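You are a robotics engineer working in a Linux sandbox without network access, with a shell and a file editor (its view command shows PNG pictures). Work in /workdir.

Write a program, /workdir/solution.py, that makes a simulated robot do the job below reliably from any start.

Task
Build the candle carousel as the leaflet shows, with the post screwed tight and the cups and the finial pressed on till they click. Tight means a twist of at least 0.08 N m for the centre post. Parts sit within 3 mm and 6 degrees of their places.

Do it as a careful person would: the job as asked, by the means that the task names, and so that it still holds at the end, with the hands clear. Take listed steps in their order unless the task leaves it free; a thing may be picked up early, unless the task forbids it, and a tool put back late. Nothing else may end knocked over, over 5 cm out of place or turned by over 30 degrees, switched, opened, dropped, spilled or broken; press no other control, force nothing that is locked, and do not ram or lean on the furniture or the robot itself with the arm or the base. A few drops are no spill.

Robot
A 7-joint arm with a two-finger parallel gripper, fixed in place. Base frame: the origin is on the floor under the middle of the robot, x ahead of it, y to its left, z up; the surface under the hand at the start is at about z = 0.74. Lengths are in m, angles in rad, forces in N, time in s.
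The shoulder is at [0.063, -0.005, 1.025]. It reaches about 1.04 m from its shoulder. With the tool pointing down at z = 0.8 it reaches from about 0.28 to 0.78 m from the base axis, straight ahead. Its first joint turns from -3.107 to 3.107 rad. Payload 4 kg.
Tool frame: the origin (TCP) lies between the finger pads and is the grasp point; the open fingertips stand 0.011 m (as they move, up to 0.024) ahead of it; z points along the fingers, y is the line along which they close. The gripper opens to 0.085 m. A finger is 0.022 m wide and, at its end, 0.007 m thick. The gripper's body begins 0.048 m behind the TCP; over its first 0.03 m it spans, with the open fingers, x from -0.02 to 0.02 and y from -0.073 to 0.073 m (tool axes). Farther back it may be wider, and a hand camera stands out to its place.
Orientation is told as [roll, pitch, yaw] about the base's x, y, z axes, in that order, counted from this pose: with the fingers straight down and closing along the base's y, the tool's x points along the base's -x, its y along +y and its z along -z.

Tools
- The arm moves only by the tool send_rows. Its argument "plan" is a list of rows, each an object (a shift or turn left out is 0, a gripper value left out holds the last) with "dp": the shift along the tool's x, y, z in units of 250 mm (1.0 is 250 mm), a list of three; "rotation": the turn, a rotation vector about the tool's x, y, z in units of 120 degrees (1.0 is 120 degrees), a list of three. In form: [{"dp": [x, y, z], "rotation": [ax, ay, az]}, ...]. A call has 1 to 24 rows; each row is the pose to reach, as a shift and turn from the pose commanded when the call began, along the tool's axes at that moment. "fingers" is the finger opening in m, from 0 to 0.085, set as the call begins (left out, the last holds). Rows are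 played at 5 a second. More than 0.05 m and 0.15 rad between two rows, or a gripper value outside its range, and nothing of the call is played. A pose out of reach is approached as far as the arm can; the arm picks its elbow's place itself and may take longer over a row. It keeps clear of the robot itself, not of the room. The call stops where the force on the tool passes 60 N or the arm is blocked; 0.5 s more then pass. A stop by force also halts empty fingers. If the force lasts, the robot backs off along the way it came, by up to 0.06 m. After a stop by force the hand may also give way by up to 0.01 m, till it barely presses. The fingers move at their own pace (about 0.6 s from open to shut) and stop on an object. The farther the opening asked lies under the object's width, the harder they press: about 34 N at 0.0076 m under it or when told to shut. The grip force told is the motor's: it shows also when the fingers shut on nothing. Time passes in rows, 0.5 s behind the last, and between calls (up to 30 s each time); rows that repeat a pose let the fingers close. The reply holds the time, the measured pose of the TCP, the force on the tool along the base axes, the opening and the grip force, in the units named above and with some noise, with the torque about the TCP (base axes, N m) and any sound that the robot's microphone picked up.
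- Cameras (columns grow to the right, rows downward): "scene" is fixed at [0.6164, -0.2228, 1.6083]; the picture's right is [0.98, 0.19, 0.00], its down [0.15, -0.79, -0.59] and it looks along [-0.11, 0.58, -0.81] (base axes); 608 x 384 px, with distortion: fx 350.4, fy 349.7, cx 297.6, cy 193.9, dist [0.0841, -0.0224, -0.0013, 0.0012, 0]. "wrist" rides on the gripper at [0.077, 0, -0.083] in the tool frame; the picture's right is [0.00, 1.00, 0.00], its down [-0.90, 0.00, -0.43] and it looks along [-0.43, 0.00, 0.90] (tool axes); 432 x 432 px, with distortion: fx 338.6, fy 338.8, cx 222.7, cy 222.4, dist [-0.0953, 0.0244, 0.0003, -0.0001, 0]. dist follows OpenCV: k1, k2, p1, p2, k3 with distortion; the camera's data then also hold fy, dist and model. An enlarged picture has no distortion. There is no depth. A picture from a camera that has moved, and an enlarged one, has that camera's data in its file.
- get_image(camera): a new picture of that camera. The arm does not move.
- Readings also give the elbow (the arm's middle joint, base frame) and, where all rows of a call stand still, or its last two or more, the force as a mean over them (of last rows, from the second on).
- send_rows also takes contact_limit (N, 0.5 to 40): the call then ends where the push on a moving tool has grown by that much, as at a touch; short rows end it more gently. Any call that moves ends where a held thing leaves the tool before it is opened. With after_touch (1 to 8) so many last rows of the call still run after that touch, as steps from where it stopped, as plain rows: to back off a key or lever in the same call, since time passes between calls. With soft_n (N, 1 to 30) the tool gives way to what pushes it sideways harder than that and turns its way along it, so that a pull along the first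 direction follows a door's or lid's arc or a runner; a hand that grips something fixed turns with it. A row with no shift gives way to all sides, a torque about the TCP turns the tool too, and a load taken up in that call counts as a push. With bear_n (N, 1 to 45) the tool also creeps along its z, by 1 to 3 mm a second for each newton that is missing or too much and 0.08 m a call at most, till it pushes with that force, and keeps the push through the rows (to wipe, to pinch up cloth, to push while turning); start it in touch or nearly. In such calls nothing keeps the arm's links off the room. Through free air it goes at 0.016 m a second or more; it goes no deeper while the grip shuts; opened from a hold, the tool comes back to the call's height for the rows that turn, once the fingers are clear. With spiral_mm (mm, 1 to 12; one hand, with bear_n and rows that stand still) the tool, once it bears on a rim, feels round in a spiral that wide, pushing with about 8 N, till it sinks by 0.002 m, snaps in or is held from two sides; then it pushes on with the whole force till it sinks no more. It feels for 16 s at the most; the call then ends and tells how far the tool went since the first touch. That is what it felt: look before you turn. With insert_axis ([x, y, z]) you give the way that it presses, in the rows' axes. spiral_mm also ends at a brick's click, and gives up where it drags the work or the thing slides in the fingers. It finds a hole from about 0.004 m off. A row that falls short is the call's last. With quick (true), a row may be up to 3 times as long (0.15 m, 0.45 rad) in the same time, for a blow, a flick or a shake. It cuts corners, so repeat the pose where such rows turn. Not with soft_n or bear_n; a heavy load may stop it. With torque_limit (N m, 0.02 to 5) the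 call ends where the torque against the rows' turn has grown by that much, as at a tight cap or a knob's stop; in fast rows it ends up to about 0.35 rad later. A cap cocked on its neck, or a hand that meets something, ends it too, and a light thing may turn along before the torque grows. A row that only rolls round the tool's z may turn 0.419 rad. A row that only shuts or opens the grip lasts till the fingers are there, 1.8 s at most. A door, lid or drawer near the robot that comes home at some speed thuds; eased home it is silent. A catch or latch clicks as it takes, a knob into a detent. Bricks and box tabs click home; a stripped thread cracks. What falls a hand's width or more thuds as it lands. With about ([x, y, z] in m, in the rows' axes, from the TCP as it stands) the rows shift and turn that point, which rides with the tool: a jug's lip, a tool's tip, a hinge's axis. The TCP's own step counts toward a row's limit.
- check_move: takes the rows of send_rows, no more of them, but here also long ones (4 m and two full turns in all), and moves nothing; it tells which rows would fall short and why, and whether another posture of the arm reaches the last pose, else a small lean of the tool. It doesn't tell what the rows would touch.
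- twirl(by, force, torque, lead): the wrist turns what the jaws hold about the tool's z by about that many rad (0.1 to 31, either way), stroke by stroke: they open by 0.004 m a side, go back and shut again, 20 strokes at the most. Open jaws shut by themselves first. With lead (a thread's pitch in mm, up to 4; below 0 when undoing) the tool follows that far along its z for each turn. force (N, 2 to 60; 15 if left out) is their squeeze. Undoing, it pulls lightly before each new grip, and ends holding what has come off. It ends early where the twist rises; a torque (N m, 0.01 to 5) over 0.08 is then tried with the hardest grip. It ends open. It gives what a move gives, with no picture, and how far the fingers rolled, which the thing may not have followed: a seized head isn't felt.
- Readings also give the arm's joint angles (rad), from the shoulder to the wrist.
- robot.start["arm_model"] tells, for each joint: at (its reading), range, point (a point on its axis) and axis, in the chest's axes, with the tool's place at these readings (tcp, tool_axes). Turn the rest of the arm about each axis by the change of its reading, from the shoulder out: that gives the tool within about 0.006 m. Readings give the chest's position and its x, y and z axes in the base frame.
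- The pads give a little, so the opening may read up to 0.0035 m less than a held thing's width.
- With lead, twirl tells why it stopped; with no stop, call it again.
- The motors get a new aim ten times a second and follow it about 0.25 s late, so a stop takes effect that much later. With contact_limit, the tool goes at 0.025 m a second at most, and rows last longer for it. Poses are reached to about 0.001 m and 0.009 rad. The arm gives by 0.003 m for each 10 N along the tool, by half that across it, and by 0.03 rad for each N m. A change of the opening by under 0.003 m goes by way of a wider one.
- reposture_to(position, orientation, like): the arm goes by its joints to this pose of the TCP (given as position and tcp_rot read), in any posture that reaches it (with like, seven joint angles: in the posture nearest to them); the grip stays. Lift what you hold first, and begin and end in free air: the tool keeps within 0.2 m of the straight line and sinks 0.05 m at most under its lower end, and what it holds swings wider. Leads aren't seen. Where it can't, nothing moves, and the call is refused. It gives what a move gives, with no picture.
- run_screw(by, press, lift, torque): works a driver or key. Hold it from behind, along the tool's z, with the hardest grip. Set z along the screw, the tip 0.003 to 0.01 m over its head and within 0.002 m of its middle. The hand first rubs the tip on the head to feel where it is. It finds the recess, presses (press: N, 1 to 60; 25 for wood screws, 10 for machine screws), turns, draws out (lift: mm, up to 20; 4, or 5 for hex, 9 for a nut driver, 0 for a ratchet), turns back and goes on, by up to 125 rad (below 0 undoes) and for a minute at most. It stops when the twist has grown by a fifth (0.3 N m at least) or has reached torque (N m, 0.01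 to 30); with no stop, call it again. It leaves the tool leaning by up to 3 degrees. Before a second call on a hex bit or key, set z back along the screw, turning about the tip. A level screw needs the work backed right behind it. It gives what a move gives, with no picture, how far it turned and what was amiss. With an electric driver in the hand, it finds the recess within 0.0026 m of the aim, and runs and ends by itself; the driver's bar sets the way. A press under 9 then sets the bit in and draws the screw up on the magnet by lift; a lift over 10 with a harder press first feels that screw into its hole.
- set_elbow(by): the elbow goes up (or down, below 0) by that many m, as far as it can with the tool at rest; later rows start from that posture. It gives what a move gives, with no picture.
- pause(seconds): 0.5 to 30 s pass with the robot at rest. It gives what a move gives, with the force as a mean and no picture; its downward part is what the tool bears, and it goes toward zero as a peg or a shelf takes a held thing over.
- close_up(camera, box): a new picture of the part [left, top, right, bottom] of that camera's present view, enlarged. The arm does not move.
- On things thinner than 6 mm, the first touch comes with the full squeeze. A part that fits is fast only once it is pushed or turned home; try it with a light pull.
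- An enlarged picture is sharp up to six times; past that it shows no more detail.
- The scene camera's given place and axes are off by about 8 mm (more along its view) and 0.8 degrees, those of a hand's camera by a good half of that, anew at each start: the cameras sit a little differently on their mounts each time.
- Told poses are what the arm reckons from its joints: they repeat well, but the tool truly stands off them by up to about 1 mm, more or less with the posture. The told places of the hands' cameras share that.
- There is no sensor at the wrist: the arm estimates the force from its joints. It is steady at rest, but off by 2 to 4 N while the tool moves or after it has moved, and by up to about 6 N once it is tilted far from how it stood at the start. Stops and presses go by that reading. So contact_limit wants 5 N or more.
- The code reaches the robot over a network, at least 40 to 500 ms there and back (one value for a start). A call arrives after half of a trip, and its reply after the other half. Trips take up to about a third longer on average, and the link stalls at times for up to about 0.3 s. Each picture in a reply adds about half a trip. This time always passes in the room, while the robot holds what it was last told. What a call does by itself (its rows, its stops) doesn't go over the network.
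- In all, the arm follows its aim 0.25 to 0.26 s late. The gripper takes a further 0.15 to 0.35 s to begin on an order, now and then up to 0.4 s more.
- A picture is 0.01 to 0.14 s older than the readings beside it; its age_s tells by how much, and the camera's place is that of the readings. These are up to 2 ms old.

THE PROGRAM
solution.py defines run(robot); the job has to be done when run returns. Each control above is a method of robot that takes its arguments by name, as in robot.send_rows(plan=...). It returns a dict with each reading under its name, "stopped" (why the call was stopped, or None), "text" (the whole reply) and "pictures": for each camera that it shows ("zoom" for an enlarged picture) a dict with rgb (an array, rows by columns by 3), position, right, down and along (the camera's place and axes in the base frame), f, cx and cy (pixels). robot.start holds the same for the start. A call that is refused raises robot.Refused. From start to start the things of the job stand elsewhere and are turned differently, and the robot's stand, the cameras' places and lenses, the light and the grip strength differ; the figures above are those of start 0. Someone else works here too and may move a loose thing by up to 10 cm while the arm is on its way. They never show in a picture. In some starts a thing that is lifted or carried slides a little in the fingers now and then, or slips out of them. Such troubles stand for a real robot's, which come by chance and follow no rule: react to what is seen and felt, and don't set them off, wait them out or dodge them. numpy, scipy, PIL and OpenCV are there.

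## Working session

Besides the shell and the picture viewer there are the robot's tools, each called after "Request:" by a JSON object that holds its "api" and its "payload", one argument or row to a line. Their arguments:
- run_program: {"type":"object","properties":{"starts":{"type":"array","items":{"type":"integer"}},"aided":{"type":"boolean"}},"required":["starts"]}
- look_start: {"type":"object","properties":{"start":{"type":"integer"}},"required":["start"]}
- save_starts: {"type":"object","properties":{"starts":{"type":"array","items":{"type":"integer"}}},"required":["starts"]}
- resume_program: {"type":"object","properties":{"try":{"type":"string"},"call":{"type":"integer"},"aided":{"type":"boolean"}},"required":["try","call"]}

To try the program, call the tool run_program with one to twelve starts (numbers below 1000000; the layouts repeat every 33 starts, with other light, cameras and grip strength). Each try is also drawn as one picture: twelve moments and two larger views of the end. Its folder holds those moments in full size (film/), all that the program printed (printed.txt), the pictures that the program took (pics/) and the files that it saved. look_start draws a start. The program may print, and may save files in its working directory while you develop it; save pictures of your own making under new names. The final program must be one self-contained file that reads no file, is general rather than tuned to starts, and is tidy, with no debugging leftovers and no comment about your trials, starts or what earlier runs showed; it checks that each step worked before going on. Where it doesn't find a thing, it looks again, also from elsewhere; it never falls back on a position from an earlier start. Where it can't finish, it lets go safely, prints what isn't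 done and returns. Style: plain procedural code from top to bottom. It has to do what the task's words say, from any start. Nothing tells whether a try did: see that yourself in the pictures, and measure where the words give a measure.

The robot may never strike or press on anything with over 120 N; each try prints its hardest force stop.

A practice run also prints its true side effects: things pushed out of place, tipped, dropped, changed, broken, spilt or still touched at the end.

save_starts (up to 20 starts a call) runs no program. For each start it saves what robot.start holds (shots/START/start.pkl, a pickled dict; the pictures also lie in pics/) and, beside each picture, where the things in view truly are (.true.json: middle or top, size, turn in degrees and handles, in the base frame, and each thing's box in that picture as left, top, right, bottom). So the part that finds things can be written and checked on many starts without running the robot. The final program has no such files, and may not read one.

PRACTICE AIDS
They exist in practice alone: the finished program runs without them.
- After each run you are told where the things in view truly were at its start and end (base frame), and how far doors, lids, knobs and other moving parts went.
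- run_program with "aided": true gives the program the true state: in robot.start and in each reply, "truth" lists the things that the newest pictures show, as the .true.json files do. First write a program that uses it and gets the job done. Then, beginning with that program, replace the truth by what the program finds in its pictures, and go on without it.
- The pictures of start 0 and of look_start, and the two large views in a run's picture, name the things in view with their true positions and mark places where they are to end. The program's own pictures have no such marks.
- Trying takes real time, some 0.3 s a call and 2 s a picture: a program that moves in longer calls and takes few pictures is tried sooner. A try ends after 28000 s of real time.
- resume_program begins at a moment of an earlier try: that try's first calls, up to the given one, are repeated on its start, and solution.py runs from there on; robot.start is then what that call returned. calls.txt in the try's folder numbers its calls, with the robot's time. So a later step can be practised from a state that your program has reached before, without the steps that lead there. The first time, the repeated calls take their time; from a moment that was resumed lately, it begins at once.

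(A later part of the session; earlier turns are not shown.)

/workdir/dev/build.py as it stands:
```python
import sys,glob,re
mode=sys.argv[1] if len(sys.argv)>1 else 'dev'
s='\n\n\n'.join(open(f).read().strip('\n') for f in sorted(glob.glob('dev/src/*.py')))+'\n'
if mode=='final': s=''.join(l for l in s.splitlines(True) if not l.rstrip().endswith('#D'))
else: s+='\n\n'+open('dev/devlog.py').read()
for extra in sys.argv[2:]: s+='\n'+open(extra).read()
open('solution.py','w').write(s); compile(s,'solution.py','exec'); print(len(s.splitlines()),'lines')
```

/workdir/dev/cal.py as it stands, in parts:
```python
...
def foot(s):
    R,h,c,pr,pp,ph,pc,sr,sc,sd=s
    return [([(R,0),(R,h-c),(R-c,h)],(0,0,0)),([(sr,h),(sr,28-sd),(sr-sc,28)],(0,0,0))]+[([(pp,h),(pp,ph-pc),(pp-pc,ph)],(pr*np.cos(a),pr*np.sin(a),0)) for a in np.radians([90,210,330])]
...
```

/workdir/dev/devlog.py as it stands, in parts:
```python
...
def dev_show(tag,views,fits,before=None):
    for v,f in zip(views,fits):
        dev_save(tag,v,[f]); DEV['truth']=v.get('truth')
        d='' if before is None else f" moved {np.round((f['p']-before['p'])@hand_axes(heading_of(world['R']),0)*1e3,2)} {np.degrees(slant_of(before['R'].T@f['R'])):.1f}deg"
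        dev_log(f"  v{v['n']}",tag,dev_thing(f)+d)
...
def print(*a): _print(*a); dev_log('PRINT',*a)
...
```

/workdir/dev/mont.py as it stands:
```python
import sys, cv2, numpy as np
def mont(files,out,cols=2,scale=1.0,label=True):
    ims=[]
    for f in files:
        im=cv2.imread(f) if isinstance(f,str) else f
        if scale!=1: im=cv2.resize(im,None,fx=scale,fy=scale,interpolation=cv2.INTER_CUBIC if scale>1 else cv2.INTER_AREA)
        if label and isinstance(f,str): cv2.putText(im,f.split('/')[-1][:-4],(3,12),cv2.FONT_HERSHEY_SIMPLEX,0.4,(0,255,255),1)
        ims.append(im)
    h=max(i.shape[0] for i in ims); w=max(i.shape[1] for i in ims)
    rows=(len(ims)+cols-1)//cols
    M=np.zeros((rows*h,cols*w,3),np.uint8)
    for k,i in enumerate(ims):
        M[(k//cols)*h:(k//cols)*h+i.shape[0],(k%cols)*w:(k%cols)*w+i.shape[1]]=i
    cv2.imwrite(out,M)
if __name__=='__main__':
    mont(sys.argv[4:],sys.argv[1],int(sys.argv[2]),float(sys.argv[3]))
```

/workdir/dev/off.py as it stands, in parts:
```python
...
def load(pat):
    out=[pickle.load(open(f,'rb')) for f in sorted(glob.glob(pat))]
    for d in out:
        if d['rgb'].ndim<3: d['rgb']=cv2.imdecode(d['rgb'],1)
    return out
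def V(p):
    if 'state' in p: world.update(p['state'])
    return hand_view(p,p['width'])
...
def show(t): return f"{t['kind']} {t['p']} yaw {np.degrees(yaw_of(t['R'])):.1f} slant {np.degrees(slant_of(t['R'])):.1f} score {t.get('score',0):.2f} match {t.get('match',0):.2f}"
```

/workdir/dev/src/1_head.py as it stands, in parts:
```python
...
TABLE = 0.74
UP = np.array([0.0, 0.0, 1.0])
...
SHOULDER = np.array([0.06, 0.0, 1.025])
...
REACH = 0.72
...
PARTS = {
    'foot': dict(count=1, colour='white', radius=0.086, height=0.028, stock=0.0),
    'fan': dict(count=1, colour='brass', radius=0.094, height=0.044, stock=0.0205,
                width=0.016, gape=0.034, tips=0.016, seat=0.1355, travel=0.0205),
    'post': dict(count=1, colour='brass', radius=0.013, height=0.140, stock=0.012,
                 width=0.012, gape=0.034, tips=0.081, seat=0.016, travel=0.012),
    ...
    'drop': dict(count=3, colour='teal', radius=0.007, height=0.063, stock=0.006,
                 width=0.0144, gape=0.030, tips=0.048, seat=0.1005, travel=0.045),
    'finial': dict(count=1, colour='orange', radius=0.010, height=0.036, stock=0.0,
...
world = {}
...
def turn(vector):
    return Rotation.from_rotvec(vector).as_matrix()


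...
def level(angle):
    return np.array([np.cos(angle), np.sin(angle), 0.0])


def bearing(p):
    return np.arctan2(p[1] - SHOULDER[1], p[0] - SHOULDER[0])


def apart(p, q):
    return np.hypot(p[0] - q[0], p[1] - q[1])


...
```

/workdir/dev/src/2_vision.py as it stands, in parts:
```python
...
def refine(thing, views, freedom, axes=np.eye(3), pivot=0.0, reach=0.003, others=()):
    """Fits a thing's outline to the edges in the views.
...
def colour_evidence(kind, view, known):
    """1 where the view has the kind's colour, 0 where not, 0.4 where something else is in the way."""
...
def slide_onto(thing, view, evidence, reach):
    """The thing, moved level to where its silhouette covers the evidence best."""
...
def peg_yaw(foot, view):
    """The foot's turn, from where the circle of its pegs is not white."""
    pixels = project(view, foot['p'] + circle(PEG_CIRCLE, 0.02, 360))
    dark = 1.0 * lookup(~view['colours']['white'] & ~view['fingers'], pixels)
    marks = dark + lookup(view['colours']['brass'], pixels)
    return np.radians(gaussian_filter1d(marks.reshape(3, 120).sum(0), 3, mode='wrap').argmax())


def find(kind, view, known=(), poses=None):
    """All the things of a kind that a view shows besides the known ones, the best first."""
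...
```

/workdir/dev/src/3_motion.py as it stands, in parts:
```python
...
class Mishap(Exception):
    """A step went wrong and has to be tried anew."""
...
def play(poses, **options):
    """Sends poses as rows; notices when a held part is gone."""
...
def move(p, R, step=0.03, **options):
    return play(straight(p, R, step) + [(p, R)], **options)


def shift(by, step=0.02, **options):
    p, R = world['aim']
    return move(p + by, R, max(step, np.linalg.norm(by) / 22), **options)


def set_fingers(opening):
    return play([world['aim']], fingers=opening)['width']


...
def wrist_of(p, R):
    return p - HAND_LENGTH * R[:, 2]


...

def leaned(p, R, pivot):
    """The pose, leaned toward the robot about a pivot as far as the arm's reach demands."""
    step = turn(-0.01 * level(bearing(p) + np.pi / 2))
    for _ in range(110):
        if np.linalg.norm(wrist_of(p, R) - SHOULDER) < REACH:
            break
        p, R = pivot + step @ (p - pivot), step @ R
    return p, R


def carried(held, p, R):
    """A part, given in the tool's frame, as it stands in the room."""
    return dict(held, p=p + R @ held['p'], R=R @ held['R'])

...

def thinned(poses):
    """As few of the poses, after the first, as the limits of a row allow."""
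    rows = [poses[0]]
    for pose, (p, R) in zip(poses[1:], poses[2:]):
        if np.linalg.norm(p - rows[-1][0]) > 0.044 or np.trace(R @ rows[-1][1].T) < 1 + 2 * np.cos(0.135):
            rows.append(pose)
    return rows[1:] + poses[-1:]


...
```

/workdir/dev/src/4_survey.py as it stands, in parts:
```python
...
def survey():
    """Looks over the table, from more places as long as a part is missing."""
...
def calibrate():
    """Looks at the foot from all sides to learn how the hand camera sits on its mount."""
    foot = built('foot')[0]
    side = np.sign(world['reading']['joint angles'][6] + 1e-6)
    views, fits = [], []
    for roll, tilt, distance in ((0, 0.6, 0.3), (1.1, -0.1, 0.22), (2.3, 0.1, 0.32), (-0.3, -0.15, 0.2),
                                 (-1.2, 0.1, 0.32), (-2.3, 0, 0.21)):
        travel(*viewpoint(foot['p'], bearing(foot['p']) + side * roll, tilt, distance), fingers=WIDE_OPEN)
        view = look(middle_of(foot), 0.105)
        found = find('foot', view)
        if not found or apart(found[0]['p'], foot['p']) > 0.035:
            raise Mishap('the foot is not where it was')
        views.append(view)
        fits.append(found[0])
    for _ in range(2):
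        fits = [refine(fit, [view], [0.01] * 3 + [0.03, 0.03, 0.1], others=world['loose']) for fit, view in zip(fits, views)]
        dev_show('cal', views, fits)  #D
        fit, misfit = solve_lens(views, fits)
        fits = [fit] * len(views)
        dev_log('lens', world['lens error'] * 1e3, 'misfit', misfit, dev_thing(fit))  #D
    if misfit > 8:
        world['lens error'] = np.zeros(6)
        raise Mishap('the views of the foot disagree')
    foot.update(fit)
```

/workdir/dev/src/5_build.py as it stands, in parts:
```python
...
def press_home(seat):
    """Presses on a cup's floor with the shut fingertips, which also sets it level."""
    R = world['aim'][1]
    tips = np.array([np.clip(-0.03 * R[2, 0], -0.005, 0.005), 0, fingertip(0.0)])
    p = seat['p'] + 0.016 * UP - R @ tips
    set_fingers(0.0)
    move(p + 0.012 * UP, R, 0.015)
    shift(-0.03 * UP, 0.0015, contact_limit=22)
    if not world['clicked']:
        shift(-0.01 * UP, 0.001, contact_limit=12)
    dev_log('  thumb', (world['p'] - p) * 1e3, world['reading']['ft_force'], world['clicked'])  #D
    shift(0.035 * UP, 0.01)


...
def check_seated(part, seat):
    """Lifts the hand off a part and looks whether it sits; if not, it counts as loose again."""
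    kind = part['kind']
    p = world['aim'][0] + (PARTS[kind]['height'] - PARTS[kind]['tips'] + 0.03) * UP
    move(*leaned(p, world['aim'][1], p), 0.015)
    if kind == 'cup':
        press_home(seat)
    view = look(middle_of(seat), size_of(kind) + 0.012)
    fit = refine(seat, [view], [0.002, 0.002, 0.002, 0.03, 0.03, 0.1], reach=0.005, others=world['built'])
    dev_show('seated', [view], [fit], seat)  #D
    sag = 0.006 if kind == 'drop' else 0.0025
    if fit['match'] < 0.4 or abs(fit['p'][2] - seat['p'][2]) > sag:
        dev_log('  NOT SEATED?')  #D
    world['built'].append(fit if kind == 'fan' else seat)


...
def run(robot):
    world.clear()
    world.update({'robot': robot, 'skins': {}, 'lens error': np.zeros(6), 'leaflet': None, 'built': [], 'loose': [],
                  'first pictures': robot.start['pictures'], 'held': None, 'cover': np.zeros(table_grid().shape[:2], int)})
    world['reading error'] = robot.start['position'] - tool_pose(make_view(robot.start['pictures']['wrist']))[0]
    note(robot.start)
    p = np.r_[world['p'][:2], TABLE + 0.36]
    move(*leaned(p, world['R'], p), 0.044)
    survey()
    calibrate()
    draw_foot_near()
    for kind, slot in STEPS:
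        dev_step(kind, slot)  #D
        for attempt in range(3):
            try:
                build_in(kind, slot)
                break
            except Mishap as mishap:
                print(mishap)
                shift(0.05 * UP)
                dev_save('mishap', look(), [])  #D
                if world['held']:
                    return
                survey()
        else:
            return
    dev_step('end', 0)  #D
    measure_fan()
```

Request:
{"api": "run_program", "payload": {
  "starts": [0,6,15],
  "aided": true
}}

```text
start 0: the program ran to its end; ended at 504 s after 276 calls; force stops 0; side effects: none; picture: runs/014_start0/film.png
truly, at the start (base frame, m): carousel foot middle [0.57, 0.492, 0.754], turned -63.0 degrees; tealight middle [0.322, 0.614, 0.749], turned 114.0 degrees; tealight middle [0.489, 0.352, 0.749], turned -98.0 degrees; tealight middle [0.393, 0.556, 0.749], turned 129.0 degrees; carousel fan middle [0.878, 0.232, 0.783], turned -43.0 degrees; hanging drop middle [0.635, 0.321, 0.777], turned -53.0 degrees; hanging drop middle [0.662, 0.285, 0.777], turned -53.0 degrees; hanging drop middle [0.689, 0.248, 0.778], turned -53.0 degrees; brass cup middle [0.39, 0.424, 0.752], turned -91.0 degrees; brass cup middle [0.264, 0.683, 0.752], turned -169.0 degrees; brass cup middle [0.456, 0.619, 0.752], turned -69.0 degrees; centre post middle [0.775, 0.349, 0.822], turned -43.0 degrees; flame finial middle [0.755, 0.024, 0.758], turned 153.0 degrees; drop block middle [0.662, 0.285, 0.757], turned -53.0 degrees
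truly, at the end (base frame, m): carousel foot middle [0.555, 0.471, 0.754], turned -70.0 degrees; tealight middle [0.608, 0.49, 0.781], turned 59.0 degrees; tealight middle [0.513, 0.507, 0.781], turned -123.0 degrees; tealight middle [0.545, 0.417, 0.781], turned 179.0 degrees; carousel fan middle [0.541, 0.466, 0.898], turned -70.0 degrees; hanging drop middle [0.475, 0.441, 0.871], turned -93.0 degrees; hanging drop middle [0.622, 0.416, 0.871], turned -62.0 degrees; hanging drop middle [0.57, 0.555, 0.867], turned 51.0 degrees; brass cup middle [0.512, 0.507, 0.768], turned -86.0 degrees; brass cup middle [0.608, 0.49, 0.768], turned -180.0 degrees; brass cup middle [0.545, 0.416, 0.768], turned -34.0 degrees; centre post middle [0.555, 0.471, 0.826], turned -14.0 degrees; flame finial middle [0.556, 0.473, 0.93], turned 159.0 degrees; drop block middle [0.662, 0.285, 0.757], turned -53.0 degrees; leaflet middle [0.813, 0.618, 0.873], turned -47.0 degrees; peg board middle [0.844, 0.284, 0.76], turned -43.0 degrees

start 6: the program crashed; ended at 18 s after 8 calls; force stops 0; side effects: none; picture: runs/014_start6/film.png
truly, at the start (base frame, m): carousel foot middle [0.394, 0.069, 0.754], turned 50.0 degrees; tealight middle [0.604, -0.037, 0.749], turned -150.0 degrees; tealight middle [0.611, 0.078, 0.749], turned 19.0 degrees; tealight middle [0.637, 0.208, 0.749], turned -148.0 degrees; carousel fan middle [0.564, -0.39, 0.783], turned -85.0 degrees; hanging drop middle [0.337, -0.11, 0.777], turned -83.0 degrees; hanging drop middle [0.343, -0.154, 0.777], turned -83.0 degrees; hanging drop middle [0.348, -0.2, 0.778], turned -83.0 degrees; brass cup middle [0.592, 0.407, 0.752], turned -161.0 degrees; brass cup middle [0.393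, 0.257, 0.752], turned 132.0 degrees; brass cup middle [0.301, 0.327, 0.752], turned 110.0 degrees; centre post middle [0.567, -0.234, 0.822], turned -85.0 degrees; flame finial middle [0.642, -0.117, 0.758], turned -7.0 degrees; drop block middle [0.343, -0.154, 0.757], turned -83.0 degrees; leaflet middle [0.813, 0.066, 0.873], turned -88.0 degrees
truly, at the end (base frame, m): carousel foot middle [0.394, 0.069, 0.754], turned 50.0 degrees; tealight middle [0.604, -0.037, 0.749], turned -150.0 degrees; tealight middle [0.611, 0.078, 0.749], turned 19.0 degrees; tealight middle [0.637, 0.208, 0.749], turned -148.0 degrees; carousel fan middle [0.564, -0.39, 0.783], turned -85.0 degrees; hanging drop middle [0.337, -0.11, 0.777], turned -83.0 degrees; hanging drop middle [0.343, -0.154, 0.777], turned -83.0 degrees; hanging drop middle [0.348, -0.2, 0.778], turned -83.0 degrees; brass cup middle [0.592, 0.407, 0.752], turned -161.0 degrees; brass cup middle [0.393, 0.257, 0.752], turned 132.0 degrees; brass cup middle [0.301, 0.327, 0.752], turned 110.0 degrees; centre post middle [0.567, -0.234, 0.822], turned -85.0 degrees; flame finial middle [0.642, -0.117, 0.758], turned -7.0 degrees; drop block middle [0.343, -0.154, 0.757], turned -83.0 degrees; peg board middle [0.574, -0.329, 0.76], turned -85.0 degrees
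Traceback (most recent call last):
  File "solution.py", line 1368, in run
    pickle.dump(robot.start['pictures'],open('first.pkl','wb')); _run(DevRobot(robot))
                                                                 ~~~~^^^^^^^^^^^^^^^^^
  File "solution.py", line 1293, in run
    calibrate()
    ~~~~~~~~~^^
  File "solution.py", line 877, in calibrate
    travel(*viewpoint(foot['p'], bearing(foot['p']) + side * roll, tilt, distance), fingers=WIDE_OPEN)
    ~~~~~~^^^^^^^^^^^^^^^^^^^^^^^^^^^^^^^^^^^^^^^^^^^^^^^^^^^^^^^^^^^^^^^^^^^^^^^^^^^^^^^^^^^^^^^^^^^^
  File "solution.py", line 780, in travel
    raise Mishap('the arm did not get where it was sent')
<run_path>.Mishap: the arm did not get where it was sent

start 15: the program crashed; ended at 24 s after 11 calls; force stops 0; side effects: none; picture: runs/014_start15/film.png
truly, at the start (base frame, m): carousel foot middle [0.279, 0.48, 0.754], turned -101.0 degrees; tealight middle [0.454, 0.331, 0.749], turned 88.0 degrees; tealight middle [0.361, 0.628, 0.749], turned -133.0 degrees; tealight middle [0.26, 0.789, 0.749], turned -40.0 degrees; carousel fan middle [0.718, 0.262, 0.783], turned -51.0 degrees; hanging drop middle [0.542, 0.228, 0.777], turned -46.0 degrees; hanging drop middle [0.573, 0.195, 0.777], turned -46.0 degrees; hanging drop middle [0.604, 0.162, 0.778], turned -46.0 degrees; brass cup middle [0.507, 0.474, 0.752], turned 93.0 degrees; brass cup middle [0.455, 0.548, 0.752], turned -26.0 degrees; brass cup middle [0.328, 0.747, 0.752], turned 145.0 degrees; centre post middle [0.633, 0.393, 0.822], turned -51.0 degrees; flame finial middle [0.527, 0.279, 0.758], turned 146.0 degrees; drop block middle [0.573, 0.195, 0.757], turned -46.0 degrees; peg board middle [0.692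, 0.318, 0.76], turned -51.0 degrees
truly, at the end (base frame, m): carousel foot middle [0.279, 0.48, 0.754], turned -101.0 degrees; tealight middle [0.454, 0.331, 0.749], turned 88.0 degrees; tealight middle [0.361, 0.628, 0.749], turned -133.0 degrees; tealight middle [0.26, 0.789, 0.749], turned -40.0 degrees; carousel fan middle [0.718, 0.262, 0.783], turned -51.0 degrees; hanging drop middle [0.542, 0.228, 0.777], turned -46.0 degrees; hanging drop middle [0.573, 0.195, 0.777], turned -46.0 degrees; hanging drop middle [0.604, 0.162, 0.778], turned -46.0 degrees; brass cup middle [0.507, 0.474, 0.752], turned 93.0 degrees; brass cup middle [0.455, 0.548, 0.752], turned -26.0 degrees; brass cup middle [0.328, 0.747, 0.752], turned 145.0 degrees; centre post middle [0.633, 0.393, 0.822], turned -51.0 degrees; flame finial middle [0.527, 0.279, 0.758], turned 146.0 degrees; leaflet middle [0.636, 0.644, 0.873], turned -47.0 degrees; drop block middle [0.573, 0.195, 0.757], turned -46.0 degrees
Traceback (most recent call last):
  File "solution.py", line 1368, in run
    pickle.dump(robot.start['pictures'],open('first.pkl','wb')); _run(DevRobot(robot))
                                                                 ~~~~^^^^^^^^^^^^^^^^^
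  File "solution.py", line 1293, in run
    calibrate()
    ~~~~~~~~~^^
  File "solution.py", line 881, in calibrate
    raise Mishap('the foot is not where it was')
<run_path>.Mishap: the foot is not where it was
```

```bash
cd /workdir; cat > dev/s.sh <<'EOF'
#!/bin/bash
for n in "$@"; do d=$(ls -d runs/$(printf %03d $n)_*); echo "== $d"; grep -E "PRINT|SLID|NOT|survey|>>|lens|STEP end" $d/log.txt | grep -v -E "heard: snap w|row [0-9]+: touch w" | sed -E 's/ sc [0-9.]+ / /; s/np.float64//; s/ q \[.*//' | cut -c1-210; done
EOF
bash dev/s.sh 14 15 16
```

```text
== runs/014_start0
runs/014_start15
runs/014_start6
runs/014_start6/log.txt:[12 c7] survey -0.8298 0.7442 leaflet (array([0.72, 0.06, 0.74]), (0.0)) missing []
runs/014_start6/log.txt:[18 c8]   >> out of reach, approached as far as the arm can: row 11 (row 11: joint 4 at its end (1 is at the shoulder); short by 0.043 m and 0.087 rad) w 0.0853 g 0.1000
== 
== grep: runs/014_start0: Is a directory
grep: runs/014_start15: Is a directory
ls: cannot access 'runs/015_*': No such file or directory
grep: /log.txt: No such file or directory
ls: cannot access 'runs/016_*': No such file or directory
grep: /log.txt: No such file or directory
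```

```bash
cd /workdir; cat > dev/s.sh <<'EOF'
#!/bin/bash
for d in runs/$(printf %03d $1)_start${2:-*}; do echo "== $d"; grep -E "PRINT|SLID|NOT|survey|>>|lens|STEP end" $d/log.txt | grep -v -E ">> heard: snap w|row [0-9]+: touch w" | sed -E 's/ sc [0-9.]+ / /; s/np.float64//; s/ q \[.*//' | cut -c1-210; done
EOF
bash dev/s.sh 14 0; grep -E "seated|lowered|thumb|standing|grip |drawn|fan fan" runs/014_start0/log.txt | sed -E 's/ sc [0-9.]+ / /' | cut -c1-170; grep ">>" runs/014_start6/log.txt; python3 dev/mont.py tmp/a.png 3 1 runs/014_start15/pics/*zoom*.png runs/014_start0/*standing*.jpg
```

```text
== runs/014_start0
[10 c7] survey 0.1147 1.1129 leaflet (array([0.74, 0.56, 0.74]), (0.7330382858376184)) missing []
[34 c19] lens [-1.07  3.37 -1.59 -1.13 -5.44  2.19] misfit 1.2014 foot [568.7 491.  739.7] yaw 27.2 slant 0.0 m 0.00 |T d [-1.3 -1.  -0.3] yaw -63.0 tilt 0
[34 c19] lens [-1.07  3.37 -1.59 -1.13 -5.46  2.21] misfit 1.1741 foot [568.7 491.  739.7] yaw 27.2 slant 0.0 m 0.00 |T d [-1.3 -1.  -0.3] yaw -63.0 tilt 0
[74 c40]   SLID [-43.46  -0.65  99.99] [ 0.44  0.01 -0.9 ]
[146 c50]   >> fingers rolled: 15.533 | strokes: 6 w 0.0192 g 0.1000
[198 c51]   >> fingers rolled: 8.744 | strokes: 5 | stopped: the twist at the wrist rose to the torque asked for w 0.0192 g 0.1000
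[411 c202]   SLID [-4.98  0.05 31.6 ] [ 0.15  0.   -0.99]
[438 c220]   SLID [-20.49  -1.58  72.53] [ 0.31  0.03 -0.95]
[467 c245]   SLID [-0.67  0.02 73.7 ] [-0.01 -0.   -1.  ]
[491 c265]   SLID [-9.91  0.43 73.79] [ 0.14 -0.01 -0.99]
[504 c275] STEP end 0 cpu 38.1931
[58 c29] drawn foot [553.3 470.1 740. ] yaw 19.6 slant 0.2 m 0.88 |T d [-16.7 -21.9   0. ] yaw -63.0 tilt 0
[62 c31]   grip -0.0023 roll -0.0100 tilt 0.4500
[78 c43]   lowered: gap 2.8569 off [0.06 0.35] F [-2.7, -2.1, 4.5]
[82 c46]   v15 standing post post [553.8 470.4 758.5] yaw 19.6 slant 0.1 m 0.95 |T d [-1.4 -0.7 -1.5] yaw -24.0 tilt 0 moved [-0.12 -0.01  0.29] 0.3deg
[201 c54]   v17 seated post [554.2 470.3 754.3] yaw 79.6 slant 0.3 m 0.98 |T d [-0.8 -0.3 -1.7] yaw -14.0 tilt 0 moved [-0.18 -0.4   1.61] 0.3deg
[205 c56]   grip 0.0005 roll -1.4345 tilt 0.1500
[225 c69]   lowered: gap -0.4632 off [0.3  0.24] F [-3.0, -2.8, 9.7]
[236 c74]   thumb [ 0.34  0.14 -0.32] [-1.6, -1.7, 5.6] True
[238 c76]   v23 seated cup [601.  490.8 756.7] yaw 79.2 slant 13.6 m 0.61 |T d [-4.2  0.2  0.4] yaw -180.0 tilt 0 moved [-6.02 -0.34 -0.88] 13.6deg
[242 c78]   grip 0.0121 roll -1.1384 tilt 0.0000
[261 c93]   lowered: gap -0.6176 off [0.07 0.05] F [-0.6, -1.0, 10.1]
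[272 c98]   thumb [-0.04  0.34 -1.14] [-1.6, -0.9, 4.2] True
[274 c100]   v29 seated cup [511.6 506.7 754.8] yaw 79.5 slant 0.2 m 0.98 |T d [-0.4 -0.3 -1.2] yaw -86.0 tilt 0 moved [ 0.13 -0.21  1.06] 0.2deg
[276 c102]   grip 0.0104 roll -0.9804 tilt 0.1500
[294 c114]   lowered: gap -0.6115 off [0.04 0.25] F [-3.5, -2.3, 9.2]
[304 c119]   thumb [-0.13 -0.6  -0.3 ] [-1.5, -1.0, 3.1] True
[306 c121]   v35 seated cup [544.3 415.2 754.9] yaw 79.9 slant 0.2 m 0.99 |T d [-0.7 -0.8 -1.1] yaw -34.0 tilt 0 moved [ 0.04 -0.05  0.96] 0.2deg
[310 c123]   grip 0.0061 roll -0.5318 tilt 0.1500
[326 c135]   lowered: gap -0.3266 off [0.09 0.48] F [-1.2, -1.2, 3.1]
[328 c138]   v41 seated tealight [607.3 489.6 771.2] yaw 79.9 slant 0.2 m 1.00 |T d [-0.7 -0.3 -0.8] yaw 59.0 tilt 0 moved [ 0.01 -0.2   0.65] 0.2deg
[332 c140]   grip 0.0152 roll -0.4043 tilt 0.0000
[346 c152]   lowered: gap -0.0907 off [ 0.66 -0.25] F [-1.3, -1.3, 3.8]
[348 c155]   v47 seated tealight [511.8 506.1 771.2] yaw 79.9 slant 0.3 m 1.00 |T d [-1.2 -0.9 -0.8] yaw -123.0 tilt 0 moved [-0.15  0.29  0.67] 0.3deg
[350 c157]   grip 0.0154 roll -1.1869 tilt 0.0000
[366 c170]   lowered: gap -0.1108 off [0.12 0.62] F [-1.1, 0.3, 2.4]
[368 c173]   v53 seated tealight [544.3 415.6 771.4] yaw 79.9 slant 0.3 m 1.00 |T d [-0.7 -1.4 -0.6] yaw 179.0 tilt 0 moved [-0.17 -0.31  0.41] 0.3deg
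[373 c175]   grip 0.0079 roll 0.7802 tilt 0.6000
[391 c187]   lowered: gap 0.2401 off [0.34 0.3 ] F [-1.5, 1.0, 4.4]
[394 c190]   v59 seated fan [554.7 470.8 875.4] yaw 80.0 slant 0.1 m 0.96 |T d [13.7  4.8 -0.6] yaw -70.0 tilt 0 moved [ 0.26 -0.34 -0.06] 0.1deg
[398 c192]   grip 0.0139 roll 0.2558 tilt 0.1500
[411 c203]   v64 fan fan [554.8 470.9 875.1] yaw 80.0 slant 0.1 m 0.93 |T d [13.9  5.  -0.9] yaw -70.0 tilt 0 moved [ 0.17 -0.15  0.32] 0.0deg
[417 c205]   lowered: gap -1.0973 off [-0.31  0.06] F [-1.4, -0.6, 8.5]
[421 c208]   v65 seated finial [554.7 471.  911.1] yaw 79.9 slant 1.2 m 0.80 |T d [-0.6 -1.  -0.9] yaw 158.0 tilt 0 moved [-0.13 -0.05  0.2 ] 1.2deg
[424 c210]   grip 0.0072 roll -1.1040 tilt 0.3000
[438 c221]   v70 fan fan [554.4 470.8 875. ] yaw 80.0 slant 1.2 m 0.93 |T d [13.6  5.2 -1. ] yaw -70.0 tilt 0 moved [-0.29 -0.37  0.04] 1.1deg
[450 c230]   lowered: gap 0.1761 off [ 0.19 -0.89] F [-1.4, -0.7, 3.0]
[452 c233]   v73 seated drop [568.3 556.1 844.8] yaw 79.8 slant 3.2 m 0.61 |T d [-1.2  2.8 11.3] yaw 51.0 tilt 3 moved [ 0.33 -1.06 -4.53] 3.2deg
[456 c235]   grip 0.0129 roll 0.6953 tilt 0.0000
[467 c246]   v78 fan fan [554.5 469.6 875.1] yaw 80.0 slant 3.1 m 0.98 |T d [13.6  3.8 -1.9] yaw -70.0 tilt 3 moved [ 0.26  1.17 -0.1 ] 1.2deg
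[476 c251]   lowered: gap 0.1302 off [ 0.02 -0.53] F [-1.9, 0.1, 1.6]
[479 c254]   v81 seated drop [473.6 438.8 839.5] yaw 79.9 slant 2.8 m 0.89 |T d [-1.  -0.7 -1. ] yaw -94.0 tilt 3 moved [-1.05  1.65  0.79] 2.8deg
[482 c256]   grip 0.0117 roll 0.0761 tilt 0.1500
[491 c266]   v86 fan fan [554.9 470.5 875.2] yaw 80.0 slant 2.8 m 0.93 |T d [14.   5.6 -0.8] yaw -70.0 tilt 3 moved [ 0.53 -0.74  0.01] 0.5deg
[501 c272]   lowered: gap -0.3639 off [1.5  0.42] F [0.0, -0.4, 1.7]
[504 c275]   v89 seated drop [621.2 414.3 838.4] yaw 79.9 slant 2.0 m 0.99 |T d [-0.6 -0.6 -1.2] yaw -62.0 tilt 2 moved [-0.2   1.47  1.96] 2.0deg
[504 c276]   v90 fan fan [554.6 470.9 875.1] yaw 80.4 slant 1.6 m 0.97 |T d [13.7  5.5 -0.9] yaw -70.0 tilt 2 moved [ 0.17 -0.2   0.02] 0.6deg
[18 c8]   >> out of reach, approached as far as the arm can: row 11 (row 11: joint 4 at its end (1 is at the shoulder); short by 0.043 m and 0.087 rad) w 0.0853 g 0.1000 q [ 0.09 -0.26  0.1   2.53  0.13  0.29 -0.13]
```

View /workdir/tmp/a.png

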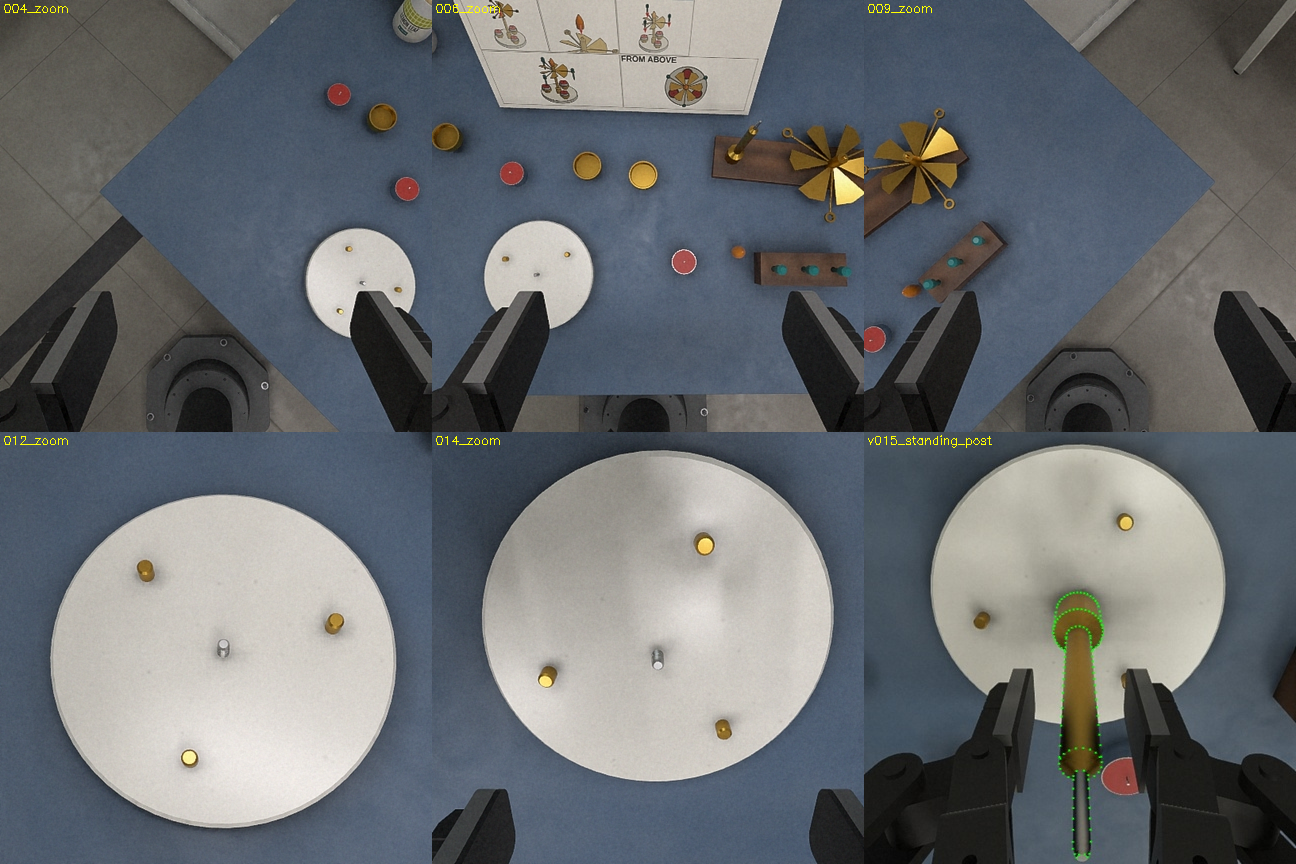

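```bash
cd /workdir; cat > dev/t3.py <<'EOF'
from off import *
p=load('runs/014_start15/v004.pkl')[0]; v=V(p)
e=colour_evidence('foot',v,[]); print(world['built'], [show(f) for f in find('foot',v)])
ims=[v['rgb'][:,:,::-1].astype(np.uint8),np.dstack([e*255]*3).astype(np.uint8)]
print(np.median(v['rgb'][v['colours']['table']],0), v['rgb'][100,150], v['rgb'][200,260])
for r,n in (('014_start0',23),('014_start0',73),('014_start0',13),('014_start0',10)):
    ims.append(cv2.imread(glob.glob(f'runs/{r}/v{n:03d}_*.jpg')[0]))
mont(ims,'tmp/a.png',3,1)
EOF
python3 dev/t3.py; grep -E "in hand|held" runs/014_start0/log.txt | sed -E 's/ sc [0-9.]+ / /; s/\|T.*moved/moved/' | cut -c1-170
```

```text
[{'kind': 'foot', 'p': array([0.2798, 0.4791, 0.7405]), 'R': array([[-0.3205, -0.9473,  0.0032],
       [ 0.9472, -0.3205, -0.0042],
       [ 0.005 ,  0.0017,  1.    ]]), 'score': 0.7892077565193176, 'match': np.float64(0.8253012048192772), 'spread': array([[ 0.    , -0.    ,  0.    ,  0.    , -0.    ,  0.    ],
       [-0.    ,  0.    , -0.    ,  0.    , -0.    , -0.    ],
       [ 0.    , -0.    ,  0.    , -0.    , -0.    , -0.    ],
       [ 0.    ,  0.    , -0.    ,  0.    , -0.    ,  0.    ],
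       [-0.    , -0.    , -0.    , -0.    ,  0.    ,  0.    ],
       [ 0.    , -0.    , -0.    ,  0.    ,  0.    ,  0.0001]])}] []
[ 78.  92. 110.] [151. 151. 141.] [221. 217. 212.]
[69 c37]   held [-42.64  -0.64  98.44] [ 0.44  0.01 -0.9 ]
[74 c40]   v13 in hand post [553.  469.9 806.9] yaw 19.6 slant 0.1 m 0.92 moved [-0.01  0.48  1.61] 0.2deg
[84 c49]   held [  0.6    0.17 104.6 ] [-0.01 -0.   -1.  ]
[213 c63]   held [-3.36  0.08 31.74] [ 0.15  0.   -0.99]
[219 c66]   v21 in hand cup [606.8 489.8 802.9] yaw -10.3 slant 0.1 m 0.93 moved [-0.23 -0.05  0.29] 0.2deg
[251 c87]   held [-0.03  0.11 30.63] [-0.01  0.   -1.  ]
[255 c90]   v27 in hand cup [510.8 507.2 804.1] yaw 4.6 slant 0.1 m 0.94 moved [-0.66  0.12  0.53] 0.2deg
[282 c108]   held [-3.77  0.03 31.36] [ 0.15  0.   -0.99]
[288 c111]   v33 in hand cup [544.4 414.7 803.8] yaw 34.8 slant 0.3 m 0.90 moved [-0.44  0.07  0.17] 0.4deg
[316 c129]   held [-4.63  0.04 33.14] [ 0.15  0.   -0.99]
[322 c132]   v39 in hand tealight [606.9 489.5 820.3] yaw -54.8 slant 0.6 m 0.95 moved [-0.13  0.12 -0.19] 0.4deg
[338 c146]   held [ 0.12  0.16 31.44] [-0. -0. -1.]
[342 c149]   v45 in hand tealight [511.3 506.5 819.8] yaw -25.0 slant 0.4 m 0.96 moved [-0.24  0.23  0.51] 0.4deg
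[356 c163]   held [ 0.08  0.12 31.93] [-0. -0. -1.]
[361 c166]   v51 in hand tealight [543.7 414.4 819.5] yaw 49.4 slant 0.5 m 1.00 moved [-0.22 -0.27  0.38] 0.4deg
[380 c181]   held [-16.81  -0.2   39.65] [ 0.57  0.01 -0.82]
[386 c184]   v57 in hand fan [554.1 470.2 937.3] yaw 79.9 slant 0.2 m 0.94 moved [ 0.11 -0.12  0.42] 0.2deg
[405 c199]   held [-4.01  0.03 30.09] [ 0.16  0.   -0.99]
[411 c202]   v63 in hand finial [553.8 470.  958.1] yaw 5.0 slant 0.5 m 1.00 moved [-0.57 -0.45  1.46] 0.6deg
[431 c217]   held [-18.71  -2.09  71.85] [ 0.29  0.04 -0.96]
[438 c220]   v69 in hand drop [570.3 553.4 923.5] yaw 95.9 slant 1.1 m 0.73 moved [-1.75  0.95  1.39] 1.2deg
[462 c242]   held [ 1.14  0.01 72.31] [-0.02  0.   -1.  ]
[467 c245]   v77 in hand drop [470.6 441.4 924.1] yaw -40.3 slant 0.8 m 0.72 moved [-1.91  0.31  1.41] 0.7deg
[487 c262]   held [-8.02  0.68 72.63] [ 0.13 -0.01 -0.99]
[491 c265]   v85 in hand drop [618.1 415.  923.7] yaw -10.3 slant 0.8 m 0.67 moved [-1.68 -0.33  1.53] 0.9deg
```

View /workdir/tmp/a.png

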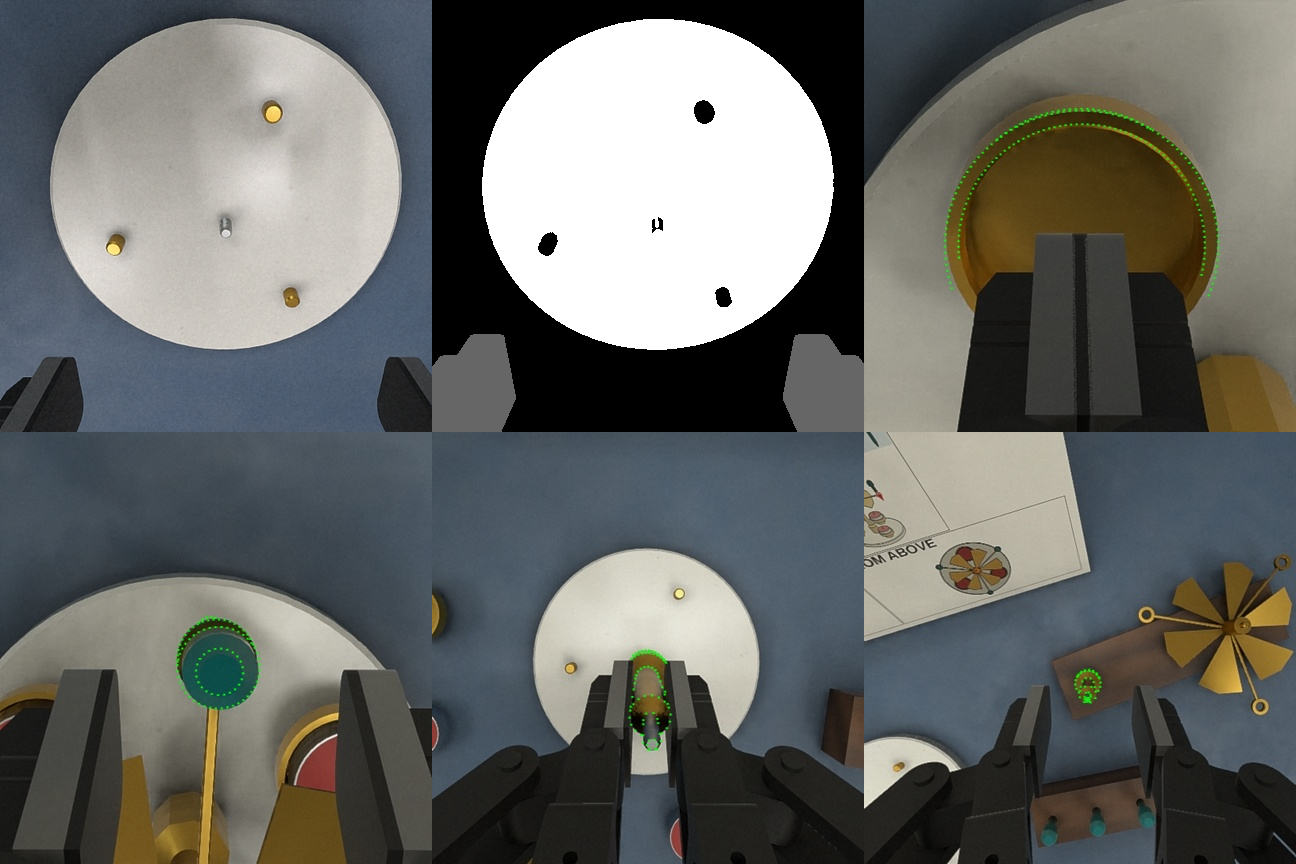

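```bash
cd /workdir; cat > dev/ed.py <<'EOF'
H='dev/src/1_head.py'; V='dev/src/2_vision.py'; M='dev/src/3_motion.py'; S='dev/src/4_survey.py'; B='dev/src/5_build.py'
def sub(f,a,b):
    s=open(f).read(); assert s.count(a)==1,(f,a,s.count(a)); open(f,'w').write(s.replace(a,b))
def fn(f,name,new):
    import re
    s=open(f).read(); m=re.search(r'^def %s\(.*?(?=^\S|\Z)'%name,s,re.S|re.M); assert m,name
    m=re.compile(r'^def %s\(.*?\n(?=\n\n\S|\s*\Z)'%name,re.S|re.M).search(s)
    rest=s[m.end():] if new else s[m.end():].lstrip('\n')
    open(f,'w').write(s[:m.start()]+new.lstrip('\n')+rest)
EOF
cat > tmp/e.py <<'EOF'
import sys; sys.path.insert(0,'dev')
from ed import *
sub(S,'''        found = find('foot', view)
        if not found or apart(found[0]['p'], foot['p']) > 0.035:
            raise Mishap('the foot is not where it was')
        views.append(view)
        fits.append(found[0])
    for _ in range(2):
''','''        guess = slide_onto(foot, view, colour_evidence('foot', view, []), 70)
        if guess['score'] < 0.65:
            raise Mishap('the foot is not where it was')
        views.append(view)
        fits.append(dict(guess, R=turn(UP * peg_yaw(guess, view))))
    for reach in (0.008, 0.003, 0.003):
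''')
sub(S,"[0.01] * 3 + [0.03, 0.03, 0.1], others=world['loose']) for fit, view in zip(fits, views)]","[0.01, 0.01, 0.01, 0.01, 0.01, 0.1], reach=reach, others=world['loose'])\n                for fit, view in zip(fits, views)]")
sub(S,"        dev_show('cal', views, fits)  #D\n","")
fn(M,'leaned','''
def leaned(p, R, pivot):
    """The pose, leaned about a pivot as far as it takes to bring the wrist within the arm's span."""
    outward = level(bearing(p))
    for _ in range(110):
        wrist = wrist_of(p, R) - SHOULDER
        too_far = np.linalg.norm(wrist) > REACH
        if not too_far and np.linalg.norm(wrist) > 0.265 and wrist @ outward > 0.18:
            break
        step = turn(np.cross(UP, outward) * (-0.01 if too_far else 0.01))
        p, R = pivot + step @ (p - pivot), step @ R
    return p, R
''')
sub(H,"tips=0.048, seat=0.1005, travel=0.045","tips=0.0505, seat=0.098, travel=0.0475")
sub(B,"    shift(0.035 * UP, 0.01)\n","    lift(0.06, fingers=0.025)\n    set_fingers(PARTS['cup']['gape'])\n")
sub(B,'''    p = world['aim'][0] + (PARTS[kind]['height'] - PARTS[kind]['tips'] + 0.03) * UP
    move(*leaned(p, world['aim'][1], p), 0.015)
''','''    lift(PARTS[kind]['height'] - PARTS[kind]['tips'] + 0.03)
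''')
sub(M,'''def set_fingers''','''def lift(height, step=0.015, **options):
    p, R = world['aim']
    rows = thinned([leaned(at, R, at) for at in np.linspace(p, p + height * UP, 60)], step)
    return play(rows + rows[-1:], **options)


def set_fingers''')
sub(M,"def thinned(poses):","def thinned(poses, step=0.044):")
sub(M,"rows[-1][0]) > 0.044","rows[-1][0]) > step")
sub(B,'''    p = np.r_[world['p'][:2], TABLE + 0.36]
    move(*leaned(p, world['R'], p), 0.044)
    survey()
    calibrate()
''','''    lift(TABLE + 0.36 - world['p'][2], 0.044)
    for attempt in range(3):
        try:
            world['built'] = []
            survey()
            calibrate()
            break
        except Mishap as mishap:
            print(mishap)
''')
EOF
python3 tmp/e.py; cat > dev/t3.py <<'EOF'
from off import *
p=load('runs/014_start15/v004.pkl')[0]; v=V(p); foot=world['built'][0]
g=slide_onto(foot,v,colour_evidence('foot',v,[]),70); g=dict(g,R=turn(UP*peg_yaw(g,v))); print(show(g))
print(show(refine(g,[v],[0.01,0.01,0.0005,0.005,0.005,0.2],reach=0.0058)))
for r in (0.008,0.003): g=refine(g,[v],[0.01]*5+[0.1],reach=r); print(show(g))
EOF
python3 dev/t3.py; python3 dev/build.py dev
```

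```text
foot [0.283  0.4758 0.7405] yaw 111.0 slant 0.0 score 0.62 match 0.83
foot [0.2814 0.4819 0.7446] yaw 110.4 slant 0.9 score 0.62 match 0.69
foot [0.2809 0.4833 0.7467] yaw 109.6 slant 0.8 score 0.62 match 0.81
foot [0.2814 0.4835 0.7462] yaw 108.7 slant 0.3 score 0.62 match 0.93
1386 lines
```

```bash
cd /workdir; sed -i "s/if guess\['score'\] < 0.65:/if guess['score'] < 0.3 or apart(guess['p'], foot['p']) > 0.03:/" dev/src/4_survey.py; python3 dev/build.py dev
```

```text
1386 lines
```

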